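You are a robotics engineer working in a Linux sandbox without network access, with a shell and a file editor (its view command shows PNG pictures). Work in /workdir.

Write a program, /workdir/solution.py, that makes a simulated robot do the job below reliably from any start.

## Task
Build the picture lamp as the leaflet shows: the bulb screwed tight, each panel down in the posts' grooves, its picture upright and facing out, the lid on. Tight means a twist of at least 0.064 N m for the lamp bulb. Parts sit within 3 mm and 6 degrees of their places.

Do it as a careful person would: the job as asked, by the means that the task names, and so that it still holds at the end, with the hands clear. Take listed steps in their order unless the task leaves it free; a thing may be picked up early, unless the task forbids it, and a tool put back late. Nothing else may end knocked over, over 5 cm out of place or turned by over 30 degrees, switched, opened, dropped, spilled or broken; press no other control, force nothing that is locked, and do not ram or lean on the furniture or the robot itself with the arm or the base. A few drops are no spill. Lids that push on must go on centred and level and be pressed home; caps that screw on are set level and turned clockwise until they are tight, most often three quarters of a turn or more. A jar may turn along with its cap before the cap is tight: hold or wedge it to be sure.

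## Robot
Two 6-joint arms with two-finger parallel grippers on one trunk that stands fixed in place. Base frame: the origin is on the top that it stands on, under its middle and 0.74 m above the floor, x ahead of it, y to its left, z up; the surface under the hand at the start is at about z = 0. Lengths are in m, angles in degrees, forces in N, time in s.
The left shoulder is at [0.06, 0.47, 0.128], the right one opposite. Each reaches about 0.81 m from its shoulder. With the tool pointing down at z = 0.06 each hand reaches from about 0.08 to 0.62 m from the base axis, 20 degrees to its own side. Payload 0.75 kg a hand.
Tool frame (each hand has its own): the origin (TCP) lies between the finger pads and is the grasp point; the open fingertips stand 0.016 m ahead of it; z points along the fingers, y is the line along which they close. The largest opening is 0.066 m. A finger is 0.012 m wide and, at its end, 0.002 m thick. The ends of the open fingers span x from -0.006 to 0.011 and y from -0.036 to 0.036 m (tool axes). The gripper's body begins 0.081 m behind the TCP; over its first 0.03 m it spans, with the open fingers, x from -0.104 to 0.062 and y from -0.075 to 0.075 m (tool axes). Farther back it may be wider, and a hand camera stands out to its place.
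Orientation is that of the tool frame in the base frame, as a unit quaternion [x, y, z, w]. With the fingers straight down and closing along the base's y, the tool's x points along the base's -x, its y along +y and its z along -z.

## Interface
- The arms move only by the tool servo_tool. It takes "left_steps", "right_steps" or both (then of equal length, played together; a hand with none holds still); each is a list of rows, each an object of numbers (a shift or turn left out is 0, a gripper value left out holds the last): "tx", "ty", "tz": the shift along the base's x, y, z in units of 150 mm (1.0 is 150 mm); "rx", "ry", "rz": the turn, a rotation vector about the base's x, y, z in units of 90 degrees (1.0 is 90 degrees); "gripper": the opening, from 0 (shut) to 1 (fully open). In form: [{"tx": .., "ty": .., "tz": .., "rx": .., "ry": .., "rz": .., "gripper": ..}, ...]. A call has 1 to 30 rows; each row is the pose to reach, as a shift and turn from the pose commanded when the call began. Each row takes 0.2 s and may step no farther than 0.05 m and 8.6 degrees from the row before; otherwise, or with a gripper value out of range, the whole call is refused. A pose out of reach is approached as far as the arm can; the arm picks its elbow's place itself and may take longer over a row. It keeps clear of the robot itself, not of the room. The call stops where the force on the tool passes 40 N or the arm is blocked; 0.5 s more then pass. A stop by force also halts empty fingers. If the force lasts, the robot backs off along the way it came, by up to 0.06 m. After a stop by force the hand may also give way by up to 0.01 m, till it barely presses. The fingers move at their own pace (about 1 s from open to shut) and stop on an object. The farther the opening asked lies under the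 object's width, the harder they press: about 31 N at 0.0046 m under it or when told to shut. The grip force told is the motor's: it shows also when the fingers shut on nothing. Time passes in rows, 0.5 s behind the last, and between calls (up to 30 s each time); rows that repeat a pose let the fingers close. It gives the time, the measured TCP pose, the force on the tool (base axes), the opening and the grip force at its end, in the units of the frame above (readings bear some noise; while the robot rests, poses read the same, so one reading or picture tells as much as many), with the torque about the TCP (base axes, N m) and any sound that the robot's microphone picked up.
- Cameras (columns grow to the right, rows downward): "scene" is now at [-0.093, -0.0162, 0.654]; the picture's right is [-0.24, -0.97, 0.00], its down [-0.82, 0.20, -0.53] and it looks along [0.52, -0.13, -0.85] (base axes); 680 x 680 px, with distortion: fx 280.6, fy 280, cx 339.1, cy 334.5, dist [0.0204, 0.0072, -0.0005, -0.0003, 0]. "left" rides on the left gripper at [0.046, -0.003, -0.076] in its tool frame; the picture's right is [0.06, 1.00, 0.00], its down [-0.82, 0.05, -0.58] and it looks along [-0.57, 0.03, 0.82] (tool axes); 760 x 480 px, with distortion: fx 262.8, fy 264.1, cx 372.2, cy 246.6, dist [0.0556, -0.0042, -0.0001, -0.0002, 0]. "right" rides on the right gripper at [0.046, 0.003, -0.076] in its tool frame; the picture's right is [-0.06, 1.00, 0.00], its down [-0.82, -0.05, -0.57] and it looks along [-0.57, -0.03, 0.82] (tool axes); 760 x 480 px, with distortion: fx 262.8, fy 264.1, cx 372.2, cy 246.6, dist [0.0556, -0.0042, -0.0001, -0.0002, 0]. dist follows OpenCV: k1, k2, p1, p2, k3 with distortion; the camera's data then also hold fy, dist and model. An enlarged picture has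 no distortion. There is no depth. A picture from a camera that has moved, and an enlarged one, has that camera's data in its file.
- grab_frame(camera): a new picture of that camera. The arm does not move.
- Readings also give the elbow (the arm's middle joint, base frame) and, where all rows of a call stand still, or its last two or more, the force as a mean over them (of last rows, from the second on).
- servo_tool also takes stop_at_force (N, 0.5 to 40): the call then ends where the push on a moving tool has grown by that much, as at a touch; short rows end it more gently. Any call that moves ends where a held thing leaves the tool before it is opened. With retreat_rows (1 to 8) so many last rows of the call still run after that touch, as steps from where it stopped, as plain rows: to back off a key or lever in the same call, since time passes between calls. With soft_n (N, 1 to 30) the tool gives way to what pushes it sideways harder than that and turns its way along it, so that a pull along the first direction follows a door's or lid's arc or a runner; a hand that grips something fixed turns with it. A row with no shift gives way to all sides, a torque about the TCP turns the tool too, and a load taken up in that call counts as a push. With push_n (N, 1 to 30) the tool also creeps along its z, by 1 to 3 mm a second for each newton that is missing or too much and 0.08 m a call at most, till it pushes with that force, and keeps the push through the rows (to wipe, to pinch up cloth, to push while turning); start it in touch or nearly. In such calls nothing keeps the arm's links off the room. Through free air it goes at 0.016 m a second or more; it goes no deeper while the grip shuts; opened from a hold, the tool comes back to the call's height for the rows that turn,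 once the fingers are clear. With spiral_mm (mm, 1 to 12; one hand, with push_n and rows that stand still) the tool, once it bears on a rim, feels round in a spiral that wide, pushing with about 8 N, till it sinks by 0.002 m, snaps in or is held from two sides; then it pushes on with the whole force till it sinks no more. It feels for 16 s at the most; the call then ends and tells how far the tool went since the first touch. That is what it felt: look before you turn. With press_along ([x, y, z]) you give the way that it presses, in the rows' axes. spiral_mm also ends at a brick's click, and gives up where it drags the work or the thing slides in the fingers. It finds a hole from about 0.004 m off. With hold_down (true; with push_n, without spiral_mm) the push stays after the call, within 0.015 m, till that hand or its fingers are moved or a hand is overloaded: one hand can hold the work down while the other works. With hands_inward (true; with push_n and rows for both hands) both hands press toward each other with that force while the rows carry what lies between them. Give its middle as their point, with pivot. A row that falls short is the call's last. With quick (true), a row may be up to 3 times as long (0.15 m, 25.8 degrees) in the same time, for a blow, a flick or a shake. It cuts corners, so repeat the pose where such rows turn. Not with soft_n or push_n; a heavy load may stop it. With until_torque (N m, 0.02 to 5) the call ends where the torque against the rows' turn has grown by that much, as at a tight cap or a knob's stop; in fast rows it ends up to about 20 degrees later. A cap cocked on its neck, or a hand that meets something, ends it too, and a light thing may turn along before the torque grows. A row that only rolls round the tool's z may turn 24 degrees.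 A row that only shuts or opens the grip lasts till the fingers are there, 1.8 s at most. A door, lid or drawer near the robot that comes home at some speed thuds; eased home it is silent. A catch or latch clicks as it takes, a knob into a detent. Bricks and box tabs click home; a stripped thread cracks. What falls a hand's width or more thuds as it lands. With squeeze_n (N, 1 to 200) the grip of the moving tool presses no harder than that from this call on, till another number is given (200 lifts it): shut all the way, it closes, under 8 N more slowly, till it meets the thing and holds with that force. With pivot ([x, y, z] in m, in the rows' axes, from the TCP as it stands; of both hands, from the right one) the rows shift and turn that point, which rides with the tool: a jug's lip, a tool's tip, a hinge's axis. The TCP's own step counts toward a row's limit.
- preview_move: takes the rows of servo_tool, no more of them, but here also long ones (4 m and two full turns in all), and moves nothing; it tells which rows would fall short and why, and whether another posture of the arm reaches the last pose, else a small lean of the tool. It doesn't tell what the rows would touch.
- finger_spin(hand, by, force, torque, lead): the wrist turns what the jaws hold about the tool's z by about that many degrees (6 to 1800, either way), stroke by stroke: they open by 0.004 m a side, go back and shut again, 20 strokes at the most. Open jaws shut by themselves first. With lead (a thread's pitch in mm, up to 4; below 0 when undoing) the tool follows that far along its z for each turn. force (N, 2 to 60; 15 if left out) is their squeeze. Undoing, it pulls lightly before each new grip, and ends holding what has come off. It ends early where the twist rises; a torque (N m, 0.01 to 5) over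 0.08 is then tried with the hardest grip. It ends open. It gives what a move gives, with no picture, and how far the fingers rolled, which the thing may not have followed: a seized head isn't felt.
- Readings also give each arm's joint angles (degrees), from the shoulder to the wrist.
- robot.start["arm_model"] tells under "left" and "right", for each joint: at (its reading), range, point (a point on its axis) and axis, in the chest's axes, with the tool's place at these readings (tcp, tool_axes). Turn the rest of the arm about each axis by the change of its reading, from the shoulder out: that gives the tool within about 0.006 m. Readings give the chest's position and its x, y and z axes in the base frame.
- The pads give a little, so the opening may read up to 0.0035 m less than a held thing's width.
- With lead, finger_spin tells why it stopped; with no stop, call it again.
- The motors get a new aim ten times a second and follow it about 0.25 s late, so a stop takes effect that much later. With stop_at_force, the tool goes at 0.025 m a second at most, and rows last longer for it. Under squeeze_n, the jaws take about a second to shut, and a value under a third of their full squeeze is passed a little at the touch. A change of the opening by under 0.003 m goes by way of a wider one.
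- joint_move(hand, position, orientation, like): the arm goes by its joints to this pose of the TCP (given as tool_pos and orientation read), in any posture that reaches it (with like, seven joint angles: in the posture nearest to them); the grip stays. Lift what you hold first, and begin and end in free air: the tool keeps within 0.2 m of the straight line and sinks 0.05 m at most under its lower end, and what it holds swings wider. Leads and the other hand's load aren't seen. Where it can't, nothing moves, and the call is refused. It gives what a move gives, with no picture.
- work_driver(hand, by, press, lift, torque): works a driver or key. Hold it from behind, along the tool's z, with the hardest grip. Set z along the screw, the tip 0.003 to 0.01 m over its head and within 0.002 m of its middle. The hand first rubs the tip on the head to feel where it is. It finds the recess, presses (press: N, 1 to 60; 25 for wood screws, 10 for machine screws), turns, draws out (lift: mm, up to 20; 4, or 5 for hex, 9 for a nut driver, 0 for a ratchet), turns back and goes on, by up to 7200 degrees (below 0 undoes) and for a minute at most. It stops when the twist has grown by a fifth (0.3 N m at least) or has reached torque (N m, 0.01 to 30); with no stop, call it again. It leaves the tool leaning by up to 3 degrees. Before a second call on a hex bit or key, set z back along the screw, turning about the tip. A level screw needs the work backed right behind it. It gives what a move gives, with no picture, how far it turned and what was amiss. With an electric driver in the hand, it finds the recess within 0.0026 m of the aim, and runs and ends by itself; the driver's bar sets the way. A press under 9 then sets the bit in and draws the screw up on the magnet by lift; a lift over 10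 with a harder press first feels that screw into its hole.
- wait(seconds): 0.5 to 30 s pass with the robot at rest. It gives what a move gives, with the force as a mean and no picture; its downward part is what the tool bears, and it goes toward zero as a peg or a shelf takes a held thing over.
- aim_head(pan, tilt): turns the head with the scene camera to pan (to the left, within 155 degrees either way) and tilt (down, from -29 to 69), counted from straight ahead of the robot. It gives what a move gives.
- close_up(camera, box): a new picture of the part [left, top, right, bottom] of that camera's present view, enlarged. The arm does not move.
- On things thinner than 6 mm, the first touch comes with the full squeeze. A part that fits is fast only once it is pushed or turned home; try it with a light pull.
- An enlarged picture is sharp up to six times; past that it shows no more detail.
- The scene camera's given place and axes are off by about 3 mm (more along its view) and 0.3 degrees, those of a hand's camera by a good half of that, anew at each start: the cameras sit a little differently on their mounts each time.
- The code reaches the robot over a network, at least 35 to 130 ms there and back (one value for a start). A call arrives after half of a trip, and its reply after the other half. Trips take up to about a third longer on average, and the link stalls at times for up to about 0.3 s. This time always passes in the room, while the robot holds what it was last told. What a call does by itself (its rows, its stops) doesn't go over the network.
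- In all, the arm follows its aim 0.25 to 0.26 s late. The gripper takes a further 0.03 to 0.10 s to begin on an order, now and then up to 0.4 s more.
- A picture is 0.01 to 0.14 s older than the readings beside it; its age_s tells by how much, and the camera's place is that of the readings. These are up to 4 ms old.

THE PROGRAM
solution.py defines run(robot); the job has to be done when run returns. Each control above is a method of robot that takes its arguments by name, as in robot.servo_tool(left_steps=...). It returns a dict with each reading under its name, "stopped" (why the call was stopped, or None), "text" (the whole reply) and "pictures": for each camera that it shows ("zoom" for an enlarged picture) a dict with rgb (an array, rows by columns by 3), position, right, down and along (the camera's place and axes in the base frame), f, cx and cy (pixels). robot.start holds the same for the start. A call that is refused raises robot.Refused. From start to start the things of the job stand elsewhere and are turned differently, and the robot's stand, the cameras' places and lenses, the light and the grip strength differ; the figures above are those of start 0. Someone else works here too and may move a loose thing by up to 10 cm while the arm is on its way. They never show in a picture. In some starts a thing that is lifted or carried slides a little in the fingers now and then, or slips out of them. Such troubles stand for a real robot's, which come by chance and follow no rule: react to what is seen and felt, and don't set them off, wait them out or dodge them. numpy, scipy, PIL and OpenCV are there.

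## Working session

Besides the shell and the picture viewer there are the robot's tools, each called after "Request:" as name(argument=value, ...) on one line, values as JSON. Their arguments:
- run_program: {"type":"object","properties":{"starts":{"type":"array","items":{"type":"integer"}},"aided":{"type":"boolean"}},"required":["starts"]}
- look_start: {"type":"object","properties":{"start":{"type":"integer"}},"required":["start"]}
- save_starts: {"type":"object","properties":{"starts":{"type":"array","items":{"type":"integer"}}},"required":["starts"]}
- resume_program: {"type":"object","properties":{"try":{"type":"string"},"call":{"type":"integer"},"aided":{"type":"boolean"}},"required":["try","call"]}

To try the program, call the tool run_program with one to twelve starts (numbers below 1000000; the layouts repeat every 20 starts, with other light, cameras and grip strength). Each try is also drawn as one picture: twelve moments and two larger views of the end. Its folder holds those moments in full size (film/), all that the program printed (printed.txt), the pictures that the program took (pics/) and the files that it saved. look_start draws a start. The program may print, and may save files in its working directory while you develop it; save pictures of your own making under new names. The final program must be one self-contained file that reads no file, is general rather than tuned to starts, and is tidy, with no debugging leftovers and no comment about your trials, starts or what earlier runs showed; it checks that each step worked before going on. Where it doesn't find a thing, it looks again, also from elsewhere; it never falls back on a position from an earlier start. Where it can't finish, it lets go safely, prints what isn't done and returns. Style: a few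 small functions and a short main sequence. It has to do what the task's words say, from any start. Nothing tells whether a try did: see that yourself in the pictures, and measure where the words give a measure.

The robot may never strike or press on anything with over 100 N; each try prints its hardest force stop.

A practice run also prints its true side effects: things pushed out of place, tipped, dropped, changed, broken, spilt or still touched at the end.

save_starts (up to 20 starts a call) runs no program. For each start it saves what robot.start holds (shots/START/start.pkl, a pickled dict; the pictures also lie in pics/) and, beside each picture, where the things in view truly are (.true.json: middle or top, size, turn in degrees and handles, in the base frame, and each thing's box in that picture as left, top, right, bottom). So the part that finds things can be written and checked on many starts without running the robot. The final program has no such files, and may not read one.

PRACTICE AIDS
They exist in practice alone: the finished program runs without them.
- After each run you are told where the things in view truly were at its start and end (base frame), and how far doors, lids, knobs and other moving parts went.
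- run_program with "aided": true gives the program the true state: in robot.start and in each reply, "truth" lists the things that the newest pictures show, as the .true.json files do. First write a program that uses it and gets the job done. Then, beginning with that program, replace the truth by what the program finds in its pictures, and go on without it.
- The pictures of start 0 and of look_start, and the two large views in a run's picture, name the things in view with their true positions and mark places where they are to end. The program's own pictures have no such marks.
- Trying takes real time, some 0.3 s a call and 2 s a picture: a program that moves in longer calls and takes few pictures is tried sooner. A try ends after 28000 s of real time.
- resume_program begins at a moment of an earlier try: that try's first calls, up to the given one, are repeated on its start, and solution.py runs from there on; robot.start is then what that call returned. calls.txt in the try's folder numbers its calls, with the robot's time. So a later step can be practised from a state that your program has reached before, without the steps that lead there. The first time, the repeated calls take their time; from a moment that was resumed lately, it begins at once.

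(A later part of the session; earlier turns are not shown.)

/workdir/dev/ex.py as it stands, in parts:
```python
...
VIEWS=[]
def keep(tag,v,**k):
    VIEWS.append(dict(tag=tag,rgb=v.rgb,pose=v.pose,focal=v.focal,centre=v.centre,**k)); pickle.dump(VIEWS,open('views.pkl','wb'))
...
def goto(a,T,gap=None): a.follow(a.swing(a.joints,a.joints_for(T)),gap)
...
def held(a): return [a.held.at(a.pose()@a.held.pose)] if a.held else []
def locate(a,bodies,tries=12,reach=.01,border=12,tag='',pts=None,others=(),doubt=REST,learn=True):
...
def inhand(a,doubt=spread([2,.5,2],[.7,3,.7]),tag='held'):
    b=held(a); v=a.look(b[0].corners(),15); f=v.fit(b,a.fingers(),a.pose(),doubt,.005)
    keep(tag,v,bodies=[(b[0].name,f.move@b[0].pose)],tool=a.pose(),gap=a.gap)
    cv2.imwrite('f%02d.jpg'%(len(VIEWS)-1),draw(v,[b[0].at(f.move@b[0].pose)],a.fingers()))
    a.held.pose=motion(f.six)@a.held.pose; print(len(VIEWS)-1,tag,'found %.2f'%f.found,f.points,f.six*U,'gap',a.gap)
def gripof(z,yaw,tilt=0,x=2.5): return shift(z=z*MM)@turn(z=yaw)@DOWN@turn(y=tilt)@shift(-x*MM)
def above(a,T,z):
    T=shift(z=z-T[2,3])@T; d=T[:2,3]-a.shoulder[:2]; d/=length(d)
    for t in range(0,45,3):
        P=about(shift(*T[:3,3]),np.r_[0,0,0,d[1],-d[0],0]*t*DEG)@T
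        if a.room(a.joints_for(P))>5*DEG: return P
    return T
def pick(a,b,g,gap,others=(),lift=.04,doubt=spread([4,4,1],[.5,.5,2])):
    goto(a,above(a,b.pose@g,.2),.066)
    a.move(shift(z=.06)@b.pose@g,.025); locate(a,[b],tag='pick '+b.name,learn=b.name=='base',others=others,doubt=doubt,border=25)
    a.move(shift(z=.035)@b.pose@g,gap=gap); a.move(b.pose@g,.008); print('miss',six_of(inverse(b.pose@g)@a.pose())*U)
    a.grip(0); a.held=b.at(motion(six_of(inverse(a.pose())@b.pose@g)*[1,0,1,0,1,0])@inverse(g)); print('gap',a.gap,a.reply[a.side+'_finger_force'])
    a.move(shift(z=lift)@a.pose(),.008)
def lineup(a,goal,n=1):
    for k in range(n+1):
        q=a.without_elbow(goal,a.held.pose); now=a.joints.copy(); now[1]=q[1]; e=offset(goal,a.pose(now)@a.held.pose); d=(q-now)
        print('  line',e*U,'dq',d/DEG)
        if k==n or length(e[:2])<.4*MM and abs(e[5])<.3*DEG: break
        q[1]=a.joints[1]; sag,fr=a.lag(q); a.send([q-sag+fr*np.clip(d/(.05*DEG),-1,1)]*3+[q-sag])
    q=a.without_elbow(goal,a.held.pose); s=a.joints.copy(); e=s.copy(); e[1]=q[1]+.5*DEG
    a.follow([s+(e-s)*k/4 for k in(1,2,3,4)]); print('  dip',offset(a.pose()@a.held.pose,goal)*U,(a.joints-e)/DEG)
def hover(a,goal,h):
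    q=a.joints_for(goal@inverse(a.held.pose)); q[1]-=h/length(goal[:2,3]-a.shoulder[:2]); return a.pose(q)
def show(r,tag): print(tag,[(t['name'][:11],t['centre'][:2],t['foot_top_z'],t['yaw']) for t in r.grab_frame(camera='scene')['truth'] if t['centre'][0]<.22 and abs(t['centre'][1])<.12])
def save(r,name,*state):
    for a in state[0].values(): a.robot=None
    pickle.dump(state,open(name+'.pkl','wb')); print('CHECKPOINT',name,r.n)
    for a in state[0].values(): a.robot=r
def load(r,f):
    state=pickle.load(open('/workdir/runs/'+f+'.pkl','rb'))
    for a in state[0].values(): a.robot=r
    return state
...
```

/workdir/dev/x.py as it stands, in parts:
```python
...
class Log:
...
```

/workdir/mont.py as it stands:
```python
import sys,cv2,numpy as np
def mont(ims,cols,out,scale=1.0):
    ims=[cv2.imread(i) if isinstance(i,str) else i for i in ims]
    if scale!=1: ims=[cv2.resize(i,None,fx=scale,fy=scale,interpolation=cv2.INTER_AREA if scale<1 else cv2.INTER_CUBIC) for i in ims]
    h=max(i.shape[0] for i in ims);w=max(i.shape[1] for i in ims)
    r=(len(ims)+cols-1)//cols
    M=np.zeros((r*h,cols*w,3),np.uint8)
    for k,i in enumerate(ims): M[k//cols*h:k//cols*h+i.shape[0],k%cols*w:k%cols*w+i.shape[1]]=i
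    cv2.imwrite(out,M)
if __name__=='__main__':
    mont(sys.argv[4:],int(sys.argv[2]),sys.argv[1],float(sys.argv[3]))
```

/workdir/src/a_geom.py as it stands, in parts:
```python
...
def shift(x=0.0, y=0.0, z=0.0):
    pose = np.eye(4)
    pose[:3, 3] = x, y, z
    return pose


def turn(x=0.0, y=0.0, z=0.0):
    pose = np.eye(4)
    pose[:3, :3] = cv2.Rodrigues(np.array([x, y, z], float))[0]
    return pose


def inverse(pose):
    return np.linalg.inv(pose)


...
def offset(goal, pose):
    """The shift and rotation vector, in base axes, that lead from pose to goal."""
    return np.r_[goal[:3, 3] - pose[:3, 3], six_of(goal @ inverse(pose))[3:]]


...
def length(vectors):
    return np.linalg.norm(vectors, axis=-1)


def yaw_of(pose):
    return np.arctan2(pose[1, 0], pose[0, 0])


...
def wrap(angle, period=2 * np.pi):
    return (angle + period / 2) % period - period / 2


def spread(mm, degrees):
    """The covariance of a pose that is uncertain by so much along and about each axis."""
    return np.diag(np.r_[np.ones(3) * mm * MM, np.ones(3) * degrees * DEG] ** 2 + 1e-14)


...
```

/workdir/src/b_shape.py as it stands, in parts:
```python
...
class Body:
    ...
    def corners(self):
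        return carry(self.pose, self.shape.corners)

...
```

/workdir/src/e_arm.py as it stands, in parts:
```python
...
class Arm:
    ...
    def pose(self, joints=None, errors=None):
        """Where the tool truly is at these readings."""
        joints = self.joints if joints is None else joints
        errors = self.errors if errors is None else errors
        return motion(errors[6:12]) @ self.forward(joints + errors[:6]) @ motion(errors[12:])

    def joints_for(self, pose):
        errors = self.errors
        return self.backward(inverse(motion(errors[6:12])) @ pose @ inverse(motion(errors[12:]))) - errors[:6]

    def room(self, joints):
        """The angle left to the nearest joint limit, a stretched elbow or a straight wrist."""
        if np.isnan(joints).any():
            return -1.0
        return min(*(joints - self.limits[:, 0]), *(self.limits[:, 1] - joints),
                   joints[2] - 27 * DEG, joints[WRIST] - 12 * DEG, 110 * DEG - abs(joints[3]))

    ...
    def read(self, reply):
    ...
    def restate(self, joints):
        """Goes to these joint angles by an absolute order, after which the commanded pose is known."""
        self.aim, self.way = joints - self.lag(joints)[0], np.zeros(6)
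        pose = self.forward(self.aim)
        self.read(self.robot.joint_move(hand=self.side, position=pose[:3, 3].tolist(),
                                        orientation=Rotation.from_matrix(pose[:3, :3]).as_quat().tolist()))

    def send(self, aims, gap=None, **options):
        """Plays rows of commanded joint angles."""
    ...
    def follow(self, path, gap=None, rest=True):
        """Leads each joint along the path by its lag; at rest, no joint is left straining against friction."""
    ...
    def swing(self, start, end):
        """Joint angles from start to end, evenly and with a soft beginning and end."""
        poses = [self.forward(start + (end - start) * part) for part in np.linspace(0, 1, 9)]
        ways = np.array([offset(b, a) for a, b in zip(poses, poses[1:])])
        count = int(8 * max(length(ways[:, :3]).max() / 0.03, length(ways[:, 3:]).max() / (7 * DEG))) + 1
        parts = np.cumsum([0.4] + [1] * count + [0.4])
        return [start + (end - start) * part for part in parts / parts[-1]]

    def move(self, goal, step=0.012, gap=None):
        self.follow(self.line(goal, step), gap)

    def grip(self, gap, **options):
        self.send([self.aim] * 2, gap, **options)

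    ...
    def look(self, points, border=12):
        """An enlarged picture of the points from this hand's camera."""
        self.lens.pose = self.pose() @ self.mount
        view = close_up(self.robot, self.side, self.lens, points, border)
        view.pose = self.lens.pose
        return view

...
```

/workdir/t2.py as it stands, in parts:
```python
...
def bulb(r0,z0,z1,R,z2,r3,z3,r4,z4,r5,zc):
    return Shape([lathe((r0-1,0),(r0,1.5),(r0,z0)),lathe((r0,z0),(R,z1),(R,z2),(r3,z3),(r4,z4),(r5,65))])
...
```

Request:
resume_program(try="011_start20", call=40, aided=true)

```text
start 20: the program crashed; ended at 233 s after 61 calls; force stops 0; side effects: none; picture: runs/012_start20/film.png
truly, at the start (base frame, m): lamp base middle [0.173, -0.069, 0.022], turned 137.0 degrees; corner post middle [0.24, -0.182, 0.053], turned 90.0 degrees; corner post middle [0.24, -0.229, 0.053], turned 90.0 degrees; corner post middle [0.24, -0.276, 0.053], turned 0.0 degrees; corner post middle [0.24, -0.323, 0.053], turned -90.0 degrees; white picture panel middle [0.371, 0.06, 0.044], turned -90.0 degrees; yellow picture panel middle [0.241, 0.165, 0.044], turned -90.0 degrees; blue picture panel middle [0.241, 0.06, 0.044], turned -90.0 degrees; green picture panel middle [0.371, 0.165, 0.044], turned -90.0 degrees; lamp lid middle [0.367, -0.341, 0.021], turned -120.0 degrees; lamp bulb middle [0.333, -0.193, 0.033], turned -163.0 degrees; leaflet middle [0.554, -0.013, 0.133], turned -86.0 degrees; wiring chart middle [0.47, -0.496, 0.098], turned 0.0 degrees; sun gear middle [0.32, 0.395, 0.028], turned -90.0 degrees; shaft cap middle [0.24, 0.405, 0.006], turned 0.0 degrees
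truly, at the end (base frame, m): lamp base middle [0.105, 0.018, 0.022], turned 165.0 degrees; corner post middle [0.24, -0.182, 0.053], turned 90.0 degrees; corner post middle [0.24, -0.229, 0.053], turned 90.0 degrees; corner post middle [0.24, -0.276, 0.053], turned 0.0 degrees; corner post middle [0.24, -0.323, 0.053], turned -90.0 degrees; white picture panel middle [0.371, 0.06, 0.044], turned -90.0 degrees; yellow picture panel middle [0.241, 0.165, 0.044], turned -90.0 degrees; blue picture panel middle [0.241, 0.06, 0.044], turned -90.0 degrees; green picture panel middle [0.371, 0.165, 0.044], turned -90.0 degrees; lamp lid middle [0.367, -0.341, 0.021], turned -120.0 degrees; lamp bulb middle [0.105, 0.018, 0.06], turned 168.0 degrees; sun gear middle [0.32, 0.395, 0.028], turned -90.0 degrees; shaft cap middle [0.24, 0.405, 0.006], turned 0.0 degrees; planet gear middle [0.298, 0.459, 0.009], turned -68.0 degrees; planet gear middle [0.232, 0.479, 0.009], turned -68.0 degrees; gearbox crank middle [0.41, 0.4, 0.016], turned -20.0 degrees
 bulb', [0.154, -0.003], [0.033, 0.098], 174.0)]
2 miss [-0.84 -0.95 -1.62] lag [-0.06  0.24 -0.4   0.07  0.17  0.23] moved [-0.1   0.59 -1.51] [0.34, -0.07, 0.05] [-2.3, -10.0, 2.2] 0.0239 6.3 None
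 [('lamp base', [0.153, -0.003], [0.0, 0.044], 178.0), ('lamp bulb', [0.153, -0.003], [0.031, 0.096], -18.0)]
3 miss [-0.52  1.46  0.32] lag [-0.18  0.18 -0.32 -0.19 -0.37  0.38] moved [-2.32 -0.51 -1.62] [-0.06, -0.07, 0.05] [-3.2, -9.4, 8.2] 0.0235 8.0 None
 [('lamp base', [0.153, 0.001], [0.0, 0.044], 177.0), ('lamp bulb', [0.153, 0.001], [0.03, 0.095], 152.0)]
4 miss [ 0.37 -1.76 -0.54] lag [ 0.09 -0.   -0.01  0.39  0.44  0.13] moved [ 2.61  2.79 -1.61] [-0.03, 0.08, 0.01] [2.5, 7.0, 8.5] 0.0242 8.2 None
 [('lamp base', [0.153, -0.003], [0.0, 0.044], 177.0), ('lamp bulb', [0.153, -0.003], [0.028, 0.093], -39.0)]
5 miss [-1.62 -1.36  0.09] lag [-0.03  0.2  -0.26  0.06 -0.08  0.46] moved [-0.01  0.39 -1.12] [0.19, -0.07, 0.09] [-2.1, -12.8, 4.7] 0.0236 7.1 None
 [('lamp base', [0.153, -0.004], [0.0, 0.044], 177.0), ('lamp bulb', [0.153, -0.004], [0.027, 0.092], -179.0)]
the right arm was stopped: stopped in row 25 (right hand): the held thing left the tool; the commanded pose is now the measured one
6 miss [-0.81 -0.16 -0.7 ] lag [ 0.   -1.36 -0.43  0.    0.    0.  ] moved [-2.63 -0.63 -5.56] [-0.18, 0.06, 0.0] [0.7, 3.4, 1.1] 0.0001 25.6 None
 [('lamp base', [0.153, 0.022], [0.0, 0.044], 160.0), ('lamp bulb', [0.153, 0.022], [0.027, 0.092], 164.0)]
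7 miss [2.61 1.13 2.02] lag [ 0.06 -0.68 -0.65 -0.36 -0.02  0.74] moved [ -1.09  -2.12 -10.45] [0.23, -0.05, 0.04] [-3.1, -12.9, -0.9] 0.0001 0.0 None
 [('lamp base', [0.111, 0.014], [0.0, 0.044], 164.0), ('lamp bulb', [0.111, 0.014], [0.027, 0.092], 168.0)]
0  right found 0.20 342 [  4.05   6.38  -0.12   0.05  -0.02 -13.79]
Traceback (most recent call last):
  File "solution.py", line 18, in run
    a.grip(.05,squeeze_n=200); a.move(shift(z=.08)@a.pose()); locate(a,[base],doubt=spread([4,4,.3],[.1,.1,10]),tries=40,others=[bulb]); print(a.reply['text'][-300:])
                                                              ~~~~~~^^^^^^^^^^^^^^^^^^^^^^^^^^^^^^^^^^^^^^^^^^^^^^^^^^^^^^^^^^^^^^^^^^^
  File "/workdir/dev/ex.py", line 20, in locate
    assert f.found>.35
           ^^^^^^^^^^^
AssertionError
```

```bash
cd /workdir && cat > solution.py <<'E'
import sys; sys.path.insert(0,'/workdir/dev')
from ex import *
def run(robot):
    r=Log(robot); A,base,bulb,lid,posts,panels=load(r,'011_start20/a'); a=A['right']; L=A['left']
    bulb.pose=base.pose@shift(z=.036); a.held=None; a.grip(.04); bulb.margin=.002
    z=.036+.047; E=np.eye(6)
    def at(yaw): return a.joints_for(shift(*base.pose[:3,3])@gripof(z*1e3,yaw*DEG))
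    for k in range(9):
        if k: a.follow([at(y) for y in np.arange(last,250,8)]+[at(250)])
        else: a.follow(a.swing(a.joints,at(250)))
        locate(a,[base],others=[bulb],doubt=spread([3,3,.3],[.1,.1,3])); bulb.pose=base.pose@shift(z=z-.047)
        if length(offset(a.pose(),a.pose(at(250)))[:2])>.001: a.follow([at(250)])
        miss=offset(a.pose(),a.pose(at(250)))[:3]*1e3
        a.grip(0); q=a.joints.copy(); sag,fr=a.lag(q); push=E[1]*(fr[1]+.6*DEG)+E[2]*.5*DEG
        aims=[at(250-8*i)-at(250)+q-sag+push for i in range(25)]; tight=False; last=250-8*24
        try: a.send([aims[0]]+aims+[aims[-1]],until_torque=.1)
        except Trouble as e: print(e); tight=True; last=250-(a.joints-q)[5]/DEG
        print(k,'miss',miss,'lag',(a.aim-a.joints)/DEG,'moved',offset(a.pose(),a.pose(q))[:3]*1e3,(a.joints-q)[5]/DEG,a.reply['right_torque'],a.reply['right_force'],a.gap)
        if tight:
            q=a.joints.copy(); show(r,'')
            for i in range(5):
                a.send([q-sag+push+E[5]*i*.5*DEG]*2); print('  twist',(a.aim-a.joints)/DEG,(a.joints-q)[5]/DEG,a.reply['right_torque'],a.reply['right_force'])
        a.send([a.joints-sag]); a.grip(.04); show(r,'');z=max(z-.0015,.074)
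        if tight: break
    a.move(shift(z=.08)@a.pose()); print('err',(a.joints-a.aim-a.lag(a.joints)[0])/DEG); a.restate(a.joints); locate(a,[base],doubt=spread([4,4,.3],[.1,.1,10]),tries=40,others=[bulb]); bulb.pose=base.pose@shift(z=.027)
    save(r,'b',A,base,bulb,lid,posts,panels)
    def side(name):
        v=L.look(held(a)[0].corners(),25); keep('side '+name,v,bodies=[(name,held(a)[0].pose)],tool=a.pose(),gap=a.gap); cv2.imwrite('f%02d.jpg'%(len(VIEWS)-1),v.rgb[::-1,::-1,::-1])
    done=[]
    goto(L,shift(.14,.22,.14)@turn(z=-QUARTER)@DOWN@turn(y=-75*DEG))
    for k,p in zip((0,1,2,3),posts):
        seat=lambda: base.pose@turn(z=k*QUARTER)@shift(.04,.04,.0135)
        gs=[gripof(86,j*QUARTER) for j in range(4)]; gs=[g for g in gs if min(a.room(a.joints_for(T@g)) for T in(p.pose,seat()))>8*DEG]
        g=min(gs,key=lambda g:(seat()@g)[0,0]); pick(a,p,g,.032,others=[o for o in posts if o is not p],lift=.03); inhand(a)
        a.move(above(a,a.pose(),.215),.025)
        if k==0: goto(a,above(a,seat()@g,.215)); side('post')
        goto(a,above(a,seat()@g,.215)); a.move(hover(a,seat()@shift(z=.011),.007),.02); locate(a,[base],others=[bulb]+done,tag='near'); inhand(a)
        lineup(a,seat()@shift(z=.011)); a.move(seat()@shift(z=-.007)@inverse(a.held.pose),.003); print('in',offset(a.pose()@a.held.pose,seat())*U,a.reply['right_force']); 
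        if k==0: side('post')
        a.follow([a.joints]); a.grip(.032); a.held=None; p.pose=seat(); done.append(p); a.move(shift(z=.05)@a.pose()); a.move(above(a,a.pose(),.19),.02); locate(a,[base],others=[bulb]+done); p.pose=seat()
        locate(a,[p],others=[bulb,base],learn=False,tag='post'); show(r,'')
    goto(a,a.home); goto(L,L.home)
    save(r,'c',A,base,bulb,lid,posts,panels)
E
```

```text
(no output)
```

Request:
resume_program(try="011_start20", call=40, aided=true)

```text
start 20: the program crashed; ended at 200 s after 50 calls; force stops 0; side effects: none; picture: runs/013_start20/film.png
truly, at the start (base frame, m): lamp base middle [0.173, -0.069, 0.022], turned 137.0 degrees; corner post middle [0.24, -0.182, 0.053], turned 90.0 degrees; corner post middle [0.24, -0.229, 0.053], turned 90.0 degrees; corner post middle [0.24, -0.276, 0.053], turned 0.0 degrees; corner post middle [0.24, -0.323, 0.053], turned -90.0 degrees; white picture panel middle [0.371, 0.06, 0.044], turned -90.0 degrees; yellow picture panel middle [0.241, 0.165, 0.044], turned -90.0 degrees; blue picture panel middle [0.241, 0.06, 0.044], turned -90.0 degrees; green picture panel middle [0.371, 0.165, 0.044], turned -90.0 degrees; lamp lid middle [0.367, -0.341, 0.021], turned -120.0 degrees; lamp bulb middle [0.333, -0.193, 0.033], turned -163.0 degrees; leaflet middle [0.554, -0.013, 0.133], turned -86.0 degrees; wiring chart middle [0.47, -0.496, 0.098], turned 0.0 degrees; sun gear middle [0.32, 0.395, 0.028], turned -90.0 degrees; shaft cap middle [0.24, 0.405, 0.006], turned 0.0 degrees
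truly, at the end (base frame, m): lamp base middle [0.151, -0.013, 0.022], turned 156.0 degrees; corner post middle [0.24, -0.182, 0.053], turned 90.0 degrees; corner post middle [0.24, -0.229, 0.053], turned 90.0 degrees; corner post middle [0.24, -0.276, 0.053], turned 0.0 degrees; corner post middle [0.24, -0.323, 0.053], turned -90.0 degrees; white picture panel middle [0.371, 0.06, 0.044], turned -90.0 degrees; yellow picture panel middle [0.241, 0.165, 0.044], turned -90.0 degrees; blue picture panel middle [0.241, 0.06, 0.044], turned -90.0 degrees; green picture panel middle [0.371, 0.165, 0.044], turned -90.0 degrees; lamp lid middle [0.367, -0.341, 0.021], turned -120.0 degrees; lamp bulb middle [0.151, -0.013, 0.06], turned 161.0 degrees; sun gear middle [0.32, 0.395, 0.028], turned -90.0 degrees; planet gear middle [0.232, 0.479, 0.009], turned -68.0 degrees; planet gear middle [0.298, 0.459, 0.009], turned -68.0 degrees; gearbox crank middle [0.41, 0.4, 0.016], turned -20.0 degrees; leaflet middle [0.554, -0.013, 0.133], turned -86.0 degrees
9 -0.06  0.22  0.29  0.32] moved [ 4.97  4.47 -1.9 ] 191.39421161388086 [0.28, -0.07, 0.03] [-0.6, -7.5, 4.4] 0.0237
 [('lamp base', [0.154, -0.007], [0.0, 0.044], 177.0), ('lamp bulb', [0.154, -0.007], [0.034, 0.099], 6.0)]
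1  right found 0.92 294 [ 0.42 -4.22  0.14 -0.06 -0.11 -2.13]
1 miss [-0.04  0.55  0.33] lag [-0.09  0.39 -0.16  0.23  0.05  0.35] moved [ 1.99  4.31 -1.63] 191.4107750131885 [-0.24, 0.03, 0.02] [1.5, 4.0, 13.2] 0.0238
 [('lamp base', [0.153, -0.007], [0.0, 0.044], 177.0), ('lamp bulb', [0.153, -0.007], [0.033, 0.098], 175.0)]
2  right found 0.89 310 [-0.13 -0.99  0.24 -0.06 -0.01  0.16]
2 miss [-0.34  0.26 -1.7 ] lag [-0.07  0.44 -0.21  0.19  0.46  0.21] moved [ 2.29  4.85 -1.51] 191.62610932175352 [0.13, -0.12, 0.05] [0.1, -2.2, 8.4] 0.0235
 [('lamp base', [0.153, -0.008], [0.0, 0.044], 178.0), ('lamp bulb', [0.153, -0.008], [0.031, 0.096], -17.0)]
3  right found 0.91 296 [-0.72 -1.3   0.21 -0.02 -0.04  0.52]
3 miss [-0.41 -0.82 -1.87] lag [0.23 0.29 0.   0.18 0.3  0.35] moved [ 4.88  4.76 -1.72] 191.44080526891094 [0.35, 0.04, 0.08] [0.1, -6.4, 6.5] 0.0237
 [('lamp base', [0.154, -0.01], [0.0, 0.044], 176.0), ('lamp bulb', [0.154, -0.01], [0.03, 0.095], 152.0)]
4  right found 0.91 308 [ 1.04 -2.12 -0.   -0.06 -0.03 -1.53]
4 miss [ 0.65 -0.52 -1.77] lag [-0.04  0.44 -0.17  0.29  0.18 -0.04] moved [ 2.53  4.19 -1.33] 191.88412333453752 [0.33, -0.03, 0.04] [-1.0, -5.4, 4.5] 0.0233
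 [('lamp base', [0.153, -0.012], [0.0, 0.044], 175.0), ('lamp bulb', [0.153, -0.012], [0.028, 0.093], -41.0)]
5  right found 0.91 295 [-0.32 -2.21  0.21 -0.11 -0.07 -0.58]
5 miss [-0.44  1.09 -0.89] lag [-0.23  0.29 -0.29  0.09 -0.02  1.17] moved [ 0.36  3.19 -3.13] 190.58164419672295 [-0.16, 0.05, 0.31] [-0.2, -1.9, 8.9] 0.0233
 [('lamp base', [0.151, -0.013], [0.0, 0.044], 156.0), ('lamp bulb', [0.151, -0.013], [0.027, 0.092], 161.0)]
6  right found 0.19 296 [-2.06 -1.6  -0.43 -0.03  0.01 -4.06]
Traceback (most recent call last):
  File "solution.py", line 11, in run
    locate(a,[base],others=[bulb],doubt=spread([3,3,.3],[.1,.1,3])); bulb.pose=base.pose@shift(z=z-.047)
    ~~~~~~^^^^^^^^^^^^^^^^^^^^^^^^^^^^^^^^^^^^^^^^^^^^^^^^^^^^^^^^^
  File "/workdir/dev/ex.py", line 20, in locate
    assert f.found>.35
           ^^^^^^^^^^^
AssertionError
```

```bash
cd /workdir && python3 - <<'E'
s=open('solution.py').read()
a=s.index("        try: a.send([aims[0]]"); b=s.index("        print(k,'miss'")
s=s[:a]+'''        n=24 if k<5 else 2
        for i in range(1,25,n):
            a.send(aims[i:i+n])
            if k>4: print('%.2f'%((a.aim-a.joints)[5]/DEG),end=' ')
            if (a.aim-a.joints)[5]>.8*DEG: tight=True; break
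'''+s[b:]
s=s.replace("        print(k,'miss'","        if k>4: print(k,'miss'").replace("a.grip(.04); show(r,'');z=","a.grip(.04); z=")
open('solution.py','w').write(s)
E
```

```text
(no output)
```

Request:
resume_program(try="011_start20", call=40, aided=true)

```text
start 20: the program ran to its end; ended at 365 s after 158 calls; force stops 0; side effects: none; picture: runs/014_start20/film.png
truly, at the start (base frame, m): lamp base middle [0.173, -0.069, 0.022], turned 137.0 degrees; corner post middle [0.24, -0.182, 0.053], turned 90.0 degrees; corner post middle [0.24, -0.229, 0.053], turned 90.0 degrees; corner post middle [0.24, -0.276, 0.053], turned 0.0 degrees; corner post middle [0.24, -0.323, 0.053], turned -90.0 degrees; white picture panel middle [0.371, 0.06, 0.044], turned -90.0 degrees; yellow picture panel middle [0.241, 0.165, 0.044], turned -90.0 degrees; blue picture panel middle [0.241, 0.06, 0.044], turned -90.0 degrees; green picture panel middle [0.371, 0.165, 0.044], turned -90.0 degrees; lamp lid middle [0.367, -0.341, 0.021], turned -120.0 degrees; lamp bulb middle [0.333, -0.193, 0.033], turned -163.0 degrees; leaflet middle [0.554, -0.013, 0.133], turned -86.0 degrees; wiring chart middle [0.47, -0.496, 0.098], turned 0.0 degrees; sun gear middle [0.32, 0.395, 0.028], turned -90.0 degrees; shaft cap middle [0.24, 0.405, 0.006], turned 0.0 degrees
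truly, at the end (base frame, m): lamp base middle [0.148, -0.01, 0.022], turned 178.0 degrees; corner post middle [0.189, 0.029, 0.062], turned -1.0 degrees; corner post middle [0.109, 0.032, 0.062], turned 88.0 degrees; corner post middle [0.107, -0.048, 0.062], turned 179.0 degrees; corner post middle [0.187, -0.051, 0.062], turned -92.0 degrees; white picture panel middle [0.371, 0.06, 0.044], turned -90.0 degrees; yellow picture panel middle [0.241, 0.165, 0.044], turned -90.0 degrees; blue picture panel middle [0.241, 0.06, 0.044], turned -90.0 degrees; green picture panel middle [0.371, 0.165, 0.044], turned -90.0 degrees; lamp lid middle [0.367, -0.341, 0.021], turned -120.0 degrees; lamp bulb middle [0.148, -0.01, 0.06], turned -168.0 degrees; sun gear middle [0.32, 0.395, 0.028], turned -90.0 degrees; shaft cap middle [0.24, 0.405, 0.006], turned 0.0 degrees; planet gear middle [0.298, 0.459, 0.009], turned -68.0 degrees; planet gear middle [0.232, 0.479, 0.009], turned -68.0 degrees; gearbox crank middle [0.41, 0.4, 0.016], turned -20.0 degrees
7 425 [ 0.15 -0.2  -0.09  0.02 -0.14 -0.02]
20 post right found 0.42 325 [0.45 0.41 0.43 0.19 0.09 0.24]
 [('lamp base', [0.148, -0.01], [0.0, 0.044], 178.0), ('corner post', [0.189, 0.029], [0.014, 0.11], -1.0), ('corner post', [0.109, 0.032], [0.014, 0.11], 88.0), ('lamp bulb', [0.148, -0.01], [0.027, 0.092], -168.0)]
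21 pick post right found 0.56 280 [ 0.82  1.42 -2.96 -0.22 -0.01  0.76]
miss [ 0.86 -0.64 -1.01  0.16  0.07  0.04]
gap 0.015 33.1
22 held found 0.65 238 [-0.17 -0.63 -0.52 -0.25  0.16  0.13] gap 0.015
23 near right found 0.80 310 [ 0.61  0.74  0.66  0.06 -0.7   0.03]
24 held found 0.65 239 [ 0.79 -0.   -2.65 -0.04 -0.12 -0.07] gap 0.015
  line [ 0.4   0.5  -0.02  0.37 -0.56 -0.12] dq [ 0.3   0.    0.   -0.54 -0.11  0.58]
  line [ 0.15 -0.93  0.01  0.12 -0.1  -0.01] dq [ 0.02  0.    0.   -0.09  0.18  0.06]
  dip [-0.58 -0.35 -3.49 -0.71  0.14  0.1 ] [ 0.05 -0.   -0.04 -0.02  0.13 -0.03]
in [-0.14  1.81  2.5   0.78  0.01  0.05] [0.4, 4.6, 13.5]
25  right found 0.84 431 [ 0.16 -0.09 -0.51  0.32  0.05 -0.  ]
26 post right found 0.43 323 [ 0.48  0.29  0.23  0.07  0.07 -0.47]
 [('lamp base', [0.148, -0.01], [0.0, 0.044], 178.0), ('corner post', [0.189, 0.029], [0.014, 0.11], -1.0), ('corner post', [0.109, 0.032], [0.014, 0.11], 88.0), ('corner post', [0.107, -0.048], [0.014, 0.11], 179.0), ('lamp bulb', [0.148, -0.01], [0.027, 0.092], -168.0)]
27 pick post right found 0.56 357 [ 2.38  0.77 -1.8  -0.11  0.09  0.69]
miss [ 0.47 -0.   -0.67  0.02 -0.06  0.01]
gap 0.0152 33.1
28 held found 0.60 360 [-0.35 -0.77  0.66 -0.93  0.1   0.52] gap 0.0152
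29 near right found 0.91 251 [ 0.49  0.35 -0.44  0.23  0.08  0.1 ]
30 held found 0.61 358 [-0.37  0.01  0.68  0.04 -0.12  0.04] gap 0.0151
  line [-1.6   2.8  -0.03  0.38  0.18  0.17] dq [ 0.12  0.    0.    0.3  -0.44 -0.12]
  line [-1.2   0.04  0.   -0.06  0.17 -0.06] dq [0.05 0.   0.   0.15 0.06 0.07]
  dip [ 0.43 -0.18 -2.3  -0.13 -0.03  0.03] [ 0.04 -0.23  0.04  0.08 -0.08  0.04]
in [ 0.37  1.45 -1.18  0.32 -0.04  0.09] [-0.3, 0.9, 4.5]
31  right found 0.91 228 [ 0.26 -0.4  -0.03  0.09  0.03  0.02]
32 post right found 0.50 397 [-0.01  0.25  0.02 -0.17  0.02  0.06]
 [('lamp base', [0.148, -0.01], [0.0, 0.044], 178.0), ('corner post', [0.189, 0.029], [0.014, 0.11], -1.0), ('corner post', [0.109, 0.032], [0.014, 0.11], 88.0), ('corner post', [0.107, -0.048], [0.014, 0.11], 179.0), ('corner post', [0.187, -0.051], [0.014, 0.11], -92.0), ('lamp bulb', [0.148, -0.01], [0.027, 0.092], -168.0)]
CHECKPOINT c 158
```

```bash
cd /workdir && sed -n 6,45p runs/014_start20/printed.txt | cut -c1-190; cd runs/014_start20; python3 ../../mont.py ../../v/a.png 3 0.66 f07.jpg f08.jpg f09.jpg f10.jpg f12.jpg f14.jpg f24.jpg f31.jpg f32.jpg
```

```text
5  right found 0.89 293 [-0.31 -0.26  0.34 -0.05 -0.03  0.02]
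0.62 0.09 0.21 0.54 0.58 0.41 0.45 0.91 5 miss [ 0.1  -0.24  0.74] lag [-0.08  0.69 -0.49  0.02  0.64  0.91] moved [-1.12  4.25 -0.78] 127.19657746450342 [-0.09, 0.02, 0.15] [0.2, 0.0, 7.7] 
 [('lamp base', [0.15, -0.009], [0.0, 0.044], 178.0), ('lamp bulb', [0.15, -0.009], [0.027, 0.092], -167.0)]
  twist [ 0.    0.45  0.07 -0.   -0.   -0.2 ] 0.2019114681228221 [-0.3, 0.16, -0.07] [1.7, 5.4, 16.9]
  twist [ 0.    0.45  0.07 -0.   -0.    0.24] 0.2551481787931862 [0.08, 0.06, -0.04] [-0.7, -1.9, 11.4]
  twist [-0.    0.43  0.11 -0.   -0.02  0.49] 0.5122005915556431 [0.06, 0.1, 0.09] [-0.1, -2.5, 10.0]
  twist [-0.05  0.4   0.15  0.11 -0.08  0.4 ] 1.1023854230385157 [0.01, 0.12, 0.12] [0.1, -2.7, 11.2]
  twist [-0.06  0.47  0.04  0.14  0.07  0.36] 1.6404824379877958 [-0.02, 0.09, 0.11] [0.5, -1.9, 9.2]
err [ 0.09 -0.27  0.61  0.03 -0.44  0.  ]
6  right found 0.86 417 [-0.95 -1.46  0.21 -0.08  0.06  0.31]
CHECKPOINT b 57
7 pick post right found 0.59 354 [ 1.42  1.76 -1.23  0.24  0.14  0.85]
miss [-0.52 -0.32 -0.12 -0.04 -0.06 -0.01]
gap 0.0152 32.7
8 held found 0.59 349 [-0.93 -0.84  1.53 -1.11  0.08 -0.23] gap 0.0152
10 near right found 0.93 286 [ 1.09 -1.43 -0.38  0.2  -0.08 -0.04]
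11 held found 0.55 354 [-0.57 -0.11  0.68 -0.04  0.28 -0.15] gap 0.0151
  line [-0.64 -2.2   0.04 -0.11 -0.26 -0.06] dq [ 0.16  0.    0.   -0.27  0.46  0.24]
  line [-0.87 -1.95  0.03 -0.02  0.09 -0.07] dq [-0.01  0.    0.    0.09  0.42  0.05]
  dip [ 0.52  0.52 -2.81 -0.41  0.03  0.05] [-0.01 -0.25  0.09  0.01  0.1   0.01]
in [ 0.77  2.26  8.31  1.32 -0.32  0.  ] [-3.0, -13.8, 3.5]
13  right found 0.93 258 [ 0.54 -0.47  0.22  0.04  0.01 -0.07]
14 post right found 0.50 390 [-0.62 -0.39  0.18 -0.03  0.06  0.83]
 [('lamp base', [0.148, -0.01], [0.0, 0.044], 178.0), ('corner post', [0.189, 0.029], [0.014, 0.11], -1.0), ('lamp bulb', [0.148, -0.01], [0.027, 0.092], -168.0)]
15 pick post right found 0.57 286 [ 2.56  1.12 -1.7   0.01 -0.02  0.8 ]
miss [-0.36  0.83  0.13 -0.03 -0.13  0.03]
gap 0.0152 33.2
16 held found 0.64 243 [ 0.69 -0.5  -1.3  -0.14  0.38 -0.39] gap 0.0152
17 near right found 0.77 362 [ 0.13  0.55  0.63  0.08 -0.48  0.13]
18 held found 0.55 233 [-0.54 -0.09  1.04 -0.17  0.21  0.31] gap 0.0152
  line [ 0.55  1.87 -0.01 -0.05 -0.77  0.51] dq [ 0.4   0.    0.   -0.79 -0.38  0.01]
  line [ 0.1  -1.1  -0.   -0.55  0.01  0.04] dq [-0.    0.    0.   -0.04  0.22 -0.04]
  dip [-0.56 -0.04 -2.01  0.11  0.03 -0.05] [ 0.04 -0.2  -0.12  0.01  0.27  0.05]
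in [-0.53  1.62  1.13  0.57  0.02  0.02] [0.3, 5.5, 7.7]
19  right found 0.87 425 [ 0.15 -0.2  -0.09  0.02 -0.14 -0.02]
20 post right found 0.42 325 [0.45 0.41 0.43 0.19 0.09 0.24]
 [('lamp base', [0.148, -0.01], [0.0, 0.044], 178.0), ('corner post', [0.189, 0.029], [0.014, 0.11], -1.0), ('corner post', [0.109, 0.032], [0.014, 0.11], 88.0), ('lamp bulb', [0.148, -0.01]
21 pick post right found 0.56 280 [ 0.82  1.42 -2.96 -0.22 -0.01  0.76]
miss [ 0.86 -0.64 -1.01  0.16  0.07  0.04]
gap 0.015 33.1
```

View /workdir/v/a.png

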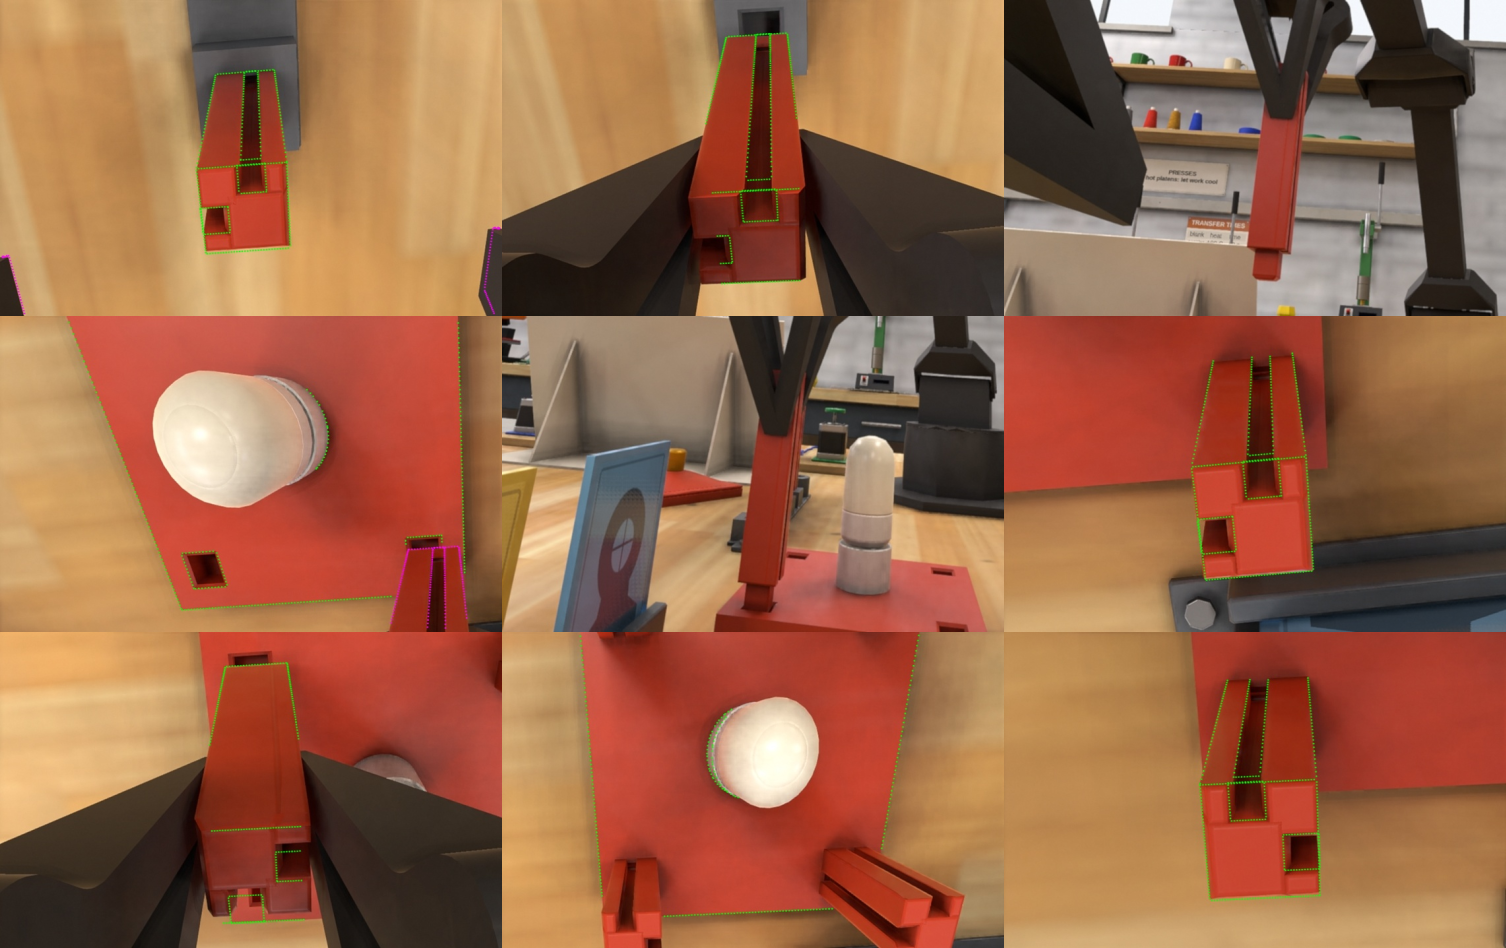

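```bash
cd /workdir && cat > solution.py <<'E'
import sys; sys.path.insert(0,'/workdir/dev')
from ex import *
def run(robot):
    r=Log(robot); A,base,bulb,lid,posts,panels=load(r,'014_start20/c'); a=A['left']; L=A['right']
    def side(name):
        v=L.look(held(a)[0].corners(),25); keep('side '+name,v,bodies=[(name,held(a)[0].pose)],tool=a.pose(),gap=a.gap); cv2.imwrite('f%02d.jpg'%(len(VIEWS)-1),v.rgb[::-1,::-1,::-1])
    for k,p in enumerate(posts): p.pose=base.pose@turn(z=k*QUARTER)@shift(.04,.04,.0137)
    lamp=[base,bulb]+posts; B=base.pose[:3,3]; bulb.pose=base.pose@shift(z=.027)
    for yaw,z in((0,.17),(-90,.17)):
        goto(a,shift(B[0],B[1],z)@turn(z=yaw*DEG)@shift(.02)@DOWN); locate(a,lamp,40 if yaw==0 else 12,.04 if yaw==0 else .012,35 if yaw==0 else 12)
    goto(L,shift(.12,-.2,.16)@turn(z=QUARTER)@DOWN@turn(y=-75*DEG))
    for k,p in zip((0,1,2,3),panels):
        seat=lambda: base.pose@turn(z=k*QUARTER)@shift(.04165,0,.0255)
        gs=[gripof(74,j*QUARTER) for j in (1,3)]; print([[round(a.room(a.joints_for(T@g))/DEG) for T in(p.pose,shift(z=.09)@seat())] for g in gs])
        g=max(gs,key=lambda g:min(a.room(a.joints_for(T@g)) for T in(p.pose,seat()))); pick(a,p,g,.024,others=[o for o in panels if o is not p],lift=.035); inhand(a,spread([2,.5,2],[.3,1,.3]))
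        a.move(above(a,a.pose(),.215),.025)
        mouth=lambda: seat()@shift(z=.083)
        goto(a,above(a,seat()@g,.215)); a.move(hover(a,mouth(),.008),.01); locate(a,lamp,tag='near'); inhand(a,spread([2,.5,2],[.3,1,.3]))
        if k==0: side('panel')
        lineup(a,mouth(),6)
        if k==0: side('panel')
        a.move(mouth()@shift(z=-.015)@inverse(a.held.pose),.003); print('in',offset(a.pose()@a.held.pose,mouth())*U,a.reply['left_force']); 
        if offset(a.pose()@a.held.pose,mouth())[2]>-.004: side('panel'); return
        a.move(seat()@shift(z=-.005)@inverse(a.held.pose),.005); print('in',offset(a.pose()@a.held.pose,seat())*U,a.reply['left_force']); 
        a.follow([a.joints]); a.grip(.024); a.held=None; p.pose=seat(); lamp.append(p); a.move(shift(z=.05)@a.pose()); a.move(above(a,a.pose(),.19),.02); locate(a,lamp)
    show(r,''); goto(a,a.home); goto(L,L.home)
    save(r,'d',A,base,bulb,lid,posts,panels)
    a,L=L,a
    g=gripof(45,wrap(100*DEG-yaw_of(lid.pose))); pick(a,lid,g,.04,lift=.14); inhand(a,spread([2,.5,2],[1,2,2]))
    goto(L,shift(.22,.0,.13)@turn(z=-QUARTER)@DOWN@turn(y=-90*DEG)@turn(z=0)) if 0 else None
    goto(L,shift(.3,.1,.13)@turn(z=-QUARTER)@DOWN@turn(y=-85*DEG))
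    goto(a,shift(.3,-.08,.19)@turn(x=70*DEG)@turn(z=100*DEG)@DOWN); side('lid')
E
```

```text
(no output)
```

Request:
resume_program(try="014_start20", call=158, aided=true)

```text
start 20: the program crashed; ended at 299 s after 2 calls; force stops 0; side effects: lp post1 is still touched; lp post2 is still touched; lp post0 is still touched; picture: runs/015_start20/film.png
truly, at the start (base frame, m): lamp base middle [0.173, -0.069, 0.022], turned 137.0 degrees; corner post middle [0.24, -0.182, 0.053], turned 90.0 degrees; corner post middle [0.24, -0.229, 0.053], turned 90.0 degrees; corner post middle [0.24, -0.276, 0.053], turned 0.0 degrees; corner post middle [0.24, -0.323, 0.053], turned -90.0 degrees; white picture panel middle [0.371, 0.06, 0.044], turned -90.0 degrees; yellow picture panel middle [0.241, 0.165, 0.044], turned -90.0 degrees; blue picture panel middle [0.241, 0.06, 0.044], turned -90.0 degrees; green picture panel middle [0.371, 0.165, 0.044], turned -90.0 degrees; lamp lid middle [0.367, -0.341, 0.021], turned -120.0 degrees; lamp bulb middle [0.333, -0.193, 0.033], turned -163.0 degrees; leaflet middle [0.554, -0.013, 0.133], turned -86.0 degrees; wiring chart middle [0.47, -0.496, 0.098], turned 0.0 degrees; sun gear middle [0.32, 0.395, 0.028], turned -90.0 degrees; shaft cap middle [0.24, 0.405, 0.006], turned 0.0 degrees
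truly, at the end (base frame, m): lamp base middle [0.096, -0.068, 0.022], turned -172.0 degrees; corner post middle [0.13, -0.028, 0.064], turned 8.0 degrees; corner post middle [0.049, -0.037, 0.063], turned 98.0 degrees; corner post middle [0.106, -0.048, 0.177], turned 179.0 degrees; corner post middle [0.24, -0.323, 0.053], turned -90.0 degrees; white picture panel middle [0.371, 0.06, 0.044], turned -90.0 degrees; yellow picture panel middle [0.241, 0.165, 0.044], turned -90.0 degrees; blue picture panel middle [0.241, 0.06, 0.044], turned -90.0 degrees; green picture panel middle [0.371, 0.165, 0.044], turned -90.0 degrees; lamp lid middle [0.367, -0.341, 0.021], turned -120.0 degrees; lamp bulb middle [0.096, -0.068, 0.06], turned -158.0 degrees; leaflet middle [0.554, -0.013, 0.133], turned -86.0 degrees
0  left found 0.28 291 [ 2.75 -1.07  0.53  0.02  0.45  0.73]
Traceback (most recent call last):
  File "solution.py", line 10, in run
    goto(a,shift(B[0],B[1],z)@turn(z=yaw*DEG)@shift(.02)@DOWN); locate(a,lamp,40 if yaw==0 else 12,.04 if yaw==0 else .012,35 if yaw==0 else 12)
                                                                ~~~~~~^^^^^^^^^^^^^^^^^^^^^^^^^^^^^^^^^^^^^^^^^^^^^^^^^^^^^^^^^^^^^^^^^^^^^^^^^^
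  File "/workdir/dev/ex.py", line 20, in locate
    assert f.found>.35
           ^^^^^^^^^^^
AssertionError
```

```bash
cd /workdir && head -2 runs/014_start20/calls.txt; tail -2 runs/014_start20/calls.txt
```

```text
1 3.0 s joint_move
2 4.3 s joint_move
197 362.5 s servo_tool
198 364.5 s servo_tool
```

Request:
resume_program(try="014_start20", call=198, aided=true)

```text
start 20: the program ran to its end; ended at 650 s after 137 calls; force stops 0; side effects: lp lid is still touched; picture: runs/016_start20/film.png
truly, at the start (base frame, m): lamp base middle [0.173, -0.069, 0.022], turned 137.0 degrees; corner post middle [0.24, -0.182, 0.053], turned 90.0 degrees; corner post middle [0.24, -0.229, 0.053], turned 90.0 degrees; corner post middle [0.24, -0.276, 0.053], turned 0.0 degrees; corner post middle [0.24, -0.323, 0.053], turned -90.0 degrees; white picture panel middle [0.371, 0.06, 0.044], turned -90.0 degrees; yellow picture panel middle [0.241, 0.165, 0.044], turned -90.0 degrees; blue picture panel middle [0.241, 0.06, 0.044], turned -90.0 degrees; green picture panel middle [0.371, 0.165, 0.044], turned -90.0 degrees; lamp lid middle [0.367, -0.341, 0.021], turned -120.0 degrees; lamp bulb middle [0.333, -0.193, 0.033], turned -163.0 degrees; leaflet middle [0.554, -0.013, 0.133], turned -86.0 degrees; wiring chart middle [0.47, -0.496, 0.098], turned 0.0 degrees; sun gear middle [0.32, 0.395, 0.028], turned -90.0 degrees; shaft cap middle [0.24, 0.405, 0.006], turned 0.0 degrees
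truly, at the end (base frame, m): lamp base middle [0.148, -0.01, 0.022], turned 178.0 degrees; corner post middle [0.189, 0.029, 0.062], turned -1.0 degrees; corner post middle [0.109, 0.031, 0.062], turned 90.0 degrees; corner post middle [0.107, -0.049, 0.062], turned 178.0 degrees; corner post middle [0.187, -0.051, 0.062], turned -91.0 degrees; white picture panel middle [0.19, -0.011, 0.067], turned 89.0 degrees; yellow picture panel middle [0.15, 0.031, 0.067], turned 178.0 degrees; blue picture panel middle [0.107, -0.009, 0.067], turned -92.0 degrees; green picture panel middle [0.147, -0.052, 0.067], turned -2.0 degrees; lamp lid middle [0.302, -0.064, 0.175], turned -150.0 degrees; lamp bulb middle [0.148, -0.01, 0.06], turned -168.0 degrees; leaflet middle [0.554, -0.013, 0.133], turned -86.0 degrees; sun gear middle [0.32, 0.395, 0.028], turned -90.0 degrees; shaft cap middle [0.24, 0.405, 0.006], turned 0.0 degrees; planet gear middle [0.298, 0.459, 0.009], turned -68.0 degrees; planet gear middle [0.232, 0.479, 0.009], turned -68.0 degrees
 0.7   0.23  0.12] dq [-0.01  0.    0.   -0.16 -0.09 -0.14]
  line [-0.53 -0.02  0.    0.79  0.15  0.04] dq [-0.02  0.    0.   -0.07  0.01 -0.06]
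  line [-0.53 -0.02  0.    0.79  0.15  0.04] dq [-0.02  0.    0.   -0.07  0.01 -0.06]
  dip [ 0.49  1.37 -4.63 -0.03 -0.03 -0.11] [ 0.03  0.02  0.06 -0.04  0.19  0.1 ]
in [  0.49  -0.05 -15.22  -0.11  -0.11  -0.08] [0.4, -2.9, -0.1]
in [ 0.19 -0.03  1.34 -0.14 -0.04  0.01] [1.0, -5.9, 8.6]
18  left found 0.62 1058 [-0.61  0.47 -0.13  0.02  0.09 -0.01]
[[48, 8], [44, 9]]
19 pick panel left found 0.72 246 [ 0.82 -0.85  0.5   0.19 -0.5   0.26]
miss [ 0.45  0.35 -1.17 -0.03 -0.02 -0.  ]
gap 0.0017 33.3
20 held found 0.85 112 [ 0.89  0.32 -0.57  0.28  0.06 -0.01] gap 0.0017
21 near left found 0.64 753 [-0.84  0.29 -0.93  0.03 -0.1  -0.03]
22 held found 0.85 113 [-0.06 -0.04  0.31 -0.21 -0.1   0.04] gap 0.0017
  line [-1.62  0.89  0.01  0.27 -0.19  0.07] dq [-0.28  0.    0.    0.24  0.24 -0.3 ]
  line [-1.01  0.67 -0.    0.18  0.02  0.07] dq [-0.1   0.    0.    0.01  0.17 -0.17]
  line [-0.71  0.31  0.   -0.18 -0.03  0.09] dq [-0.07  0.    0.    0.    0.09 -0.16]
  line [-0.31 -0.52 -0.   -0.47 -0.08  0.09] dq [-0.04  0.    0.   -0.   -0.1  -0.13]
  line [ 0.21  0.41  0.   -0.29 -0.11  0.09] dq [-0.    0.    0.    0.06  0.08 -0.08]
  line [-1.3   0.49 -0.01 -0.48  0.05 -0.24] dq [-0.06  0.    0.   -0.13  0.15  0.15]
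  line [ 0.4   1.27  0.03 -0.79 -0.31  0.23] dq [-0.03  0.    0.    0.18  0.24 -0.21]
  dip [-0.06 -1.61  2.07  0.56  0.23 -0.21] [ 0.01 -0.62 -0.2   0.05  0.07 -0.  ]
in [  1.33  -0.09 -21.41   0.44   0.01  -0.12] [2.9, -20.7, 4.7]
in [ 0.08 -1.76  1.45 -0.48  0.03  0.06] [0.3, -0.6, 2.8]
23  left found 0.61 967 [-0.36 -0.08 -0.    0.05  0.01 -0.02]
 [('lamp base', [0.148, -0.01], [0.0, 0.044], 178.0), ('corner post', [0.189, 0.029], [0.014, 0.11], -1.0), ('corner post', [0.109, 0.031], [0.014, 0.11], 90.0), ('corner post', [0.107, -0.049], [0.014, 0.11], 178.0), ('corner post', [0.187, -0.051], [0.014, 0.11], -91.0), ('white pictu', [0.19, -0.011], [0.026, 0.108], 89.0), ('yellow pict', [0.15, 0.031], [0.026, 0.108], 178.0), ('blue pictur', [0.107, -0.009], [0.026, 0.108], -92.0), ('green pictu', [0.147, -0.052], [0.026, 0.108], -2.0), ('lamp bulb', [0.148, -0.01], [0.027, 0.092], -168.0)]
CHECKPOINT d 125
24 pick lid right found 0.84 292 [ 1.45  3.63 -1.19 -0.65  0.39  1.15]
miss [-1.83  0.03  0.26  0.12  0.15 -0.19]
gap 0.0206 32.7
25 held found 0.79 234 [-0.3  -0.74 -0.17 -0.27 -0.36  0.11] gap 0.0206
```

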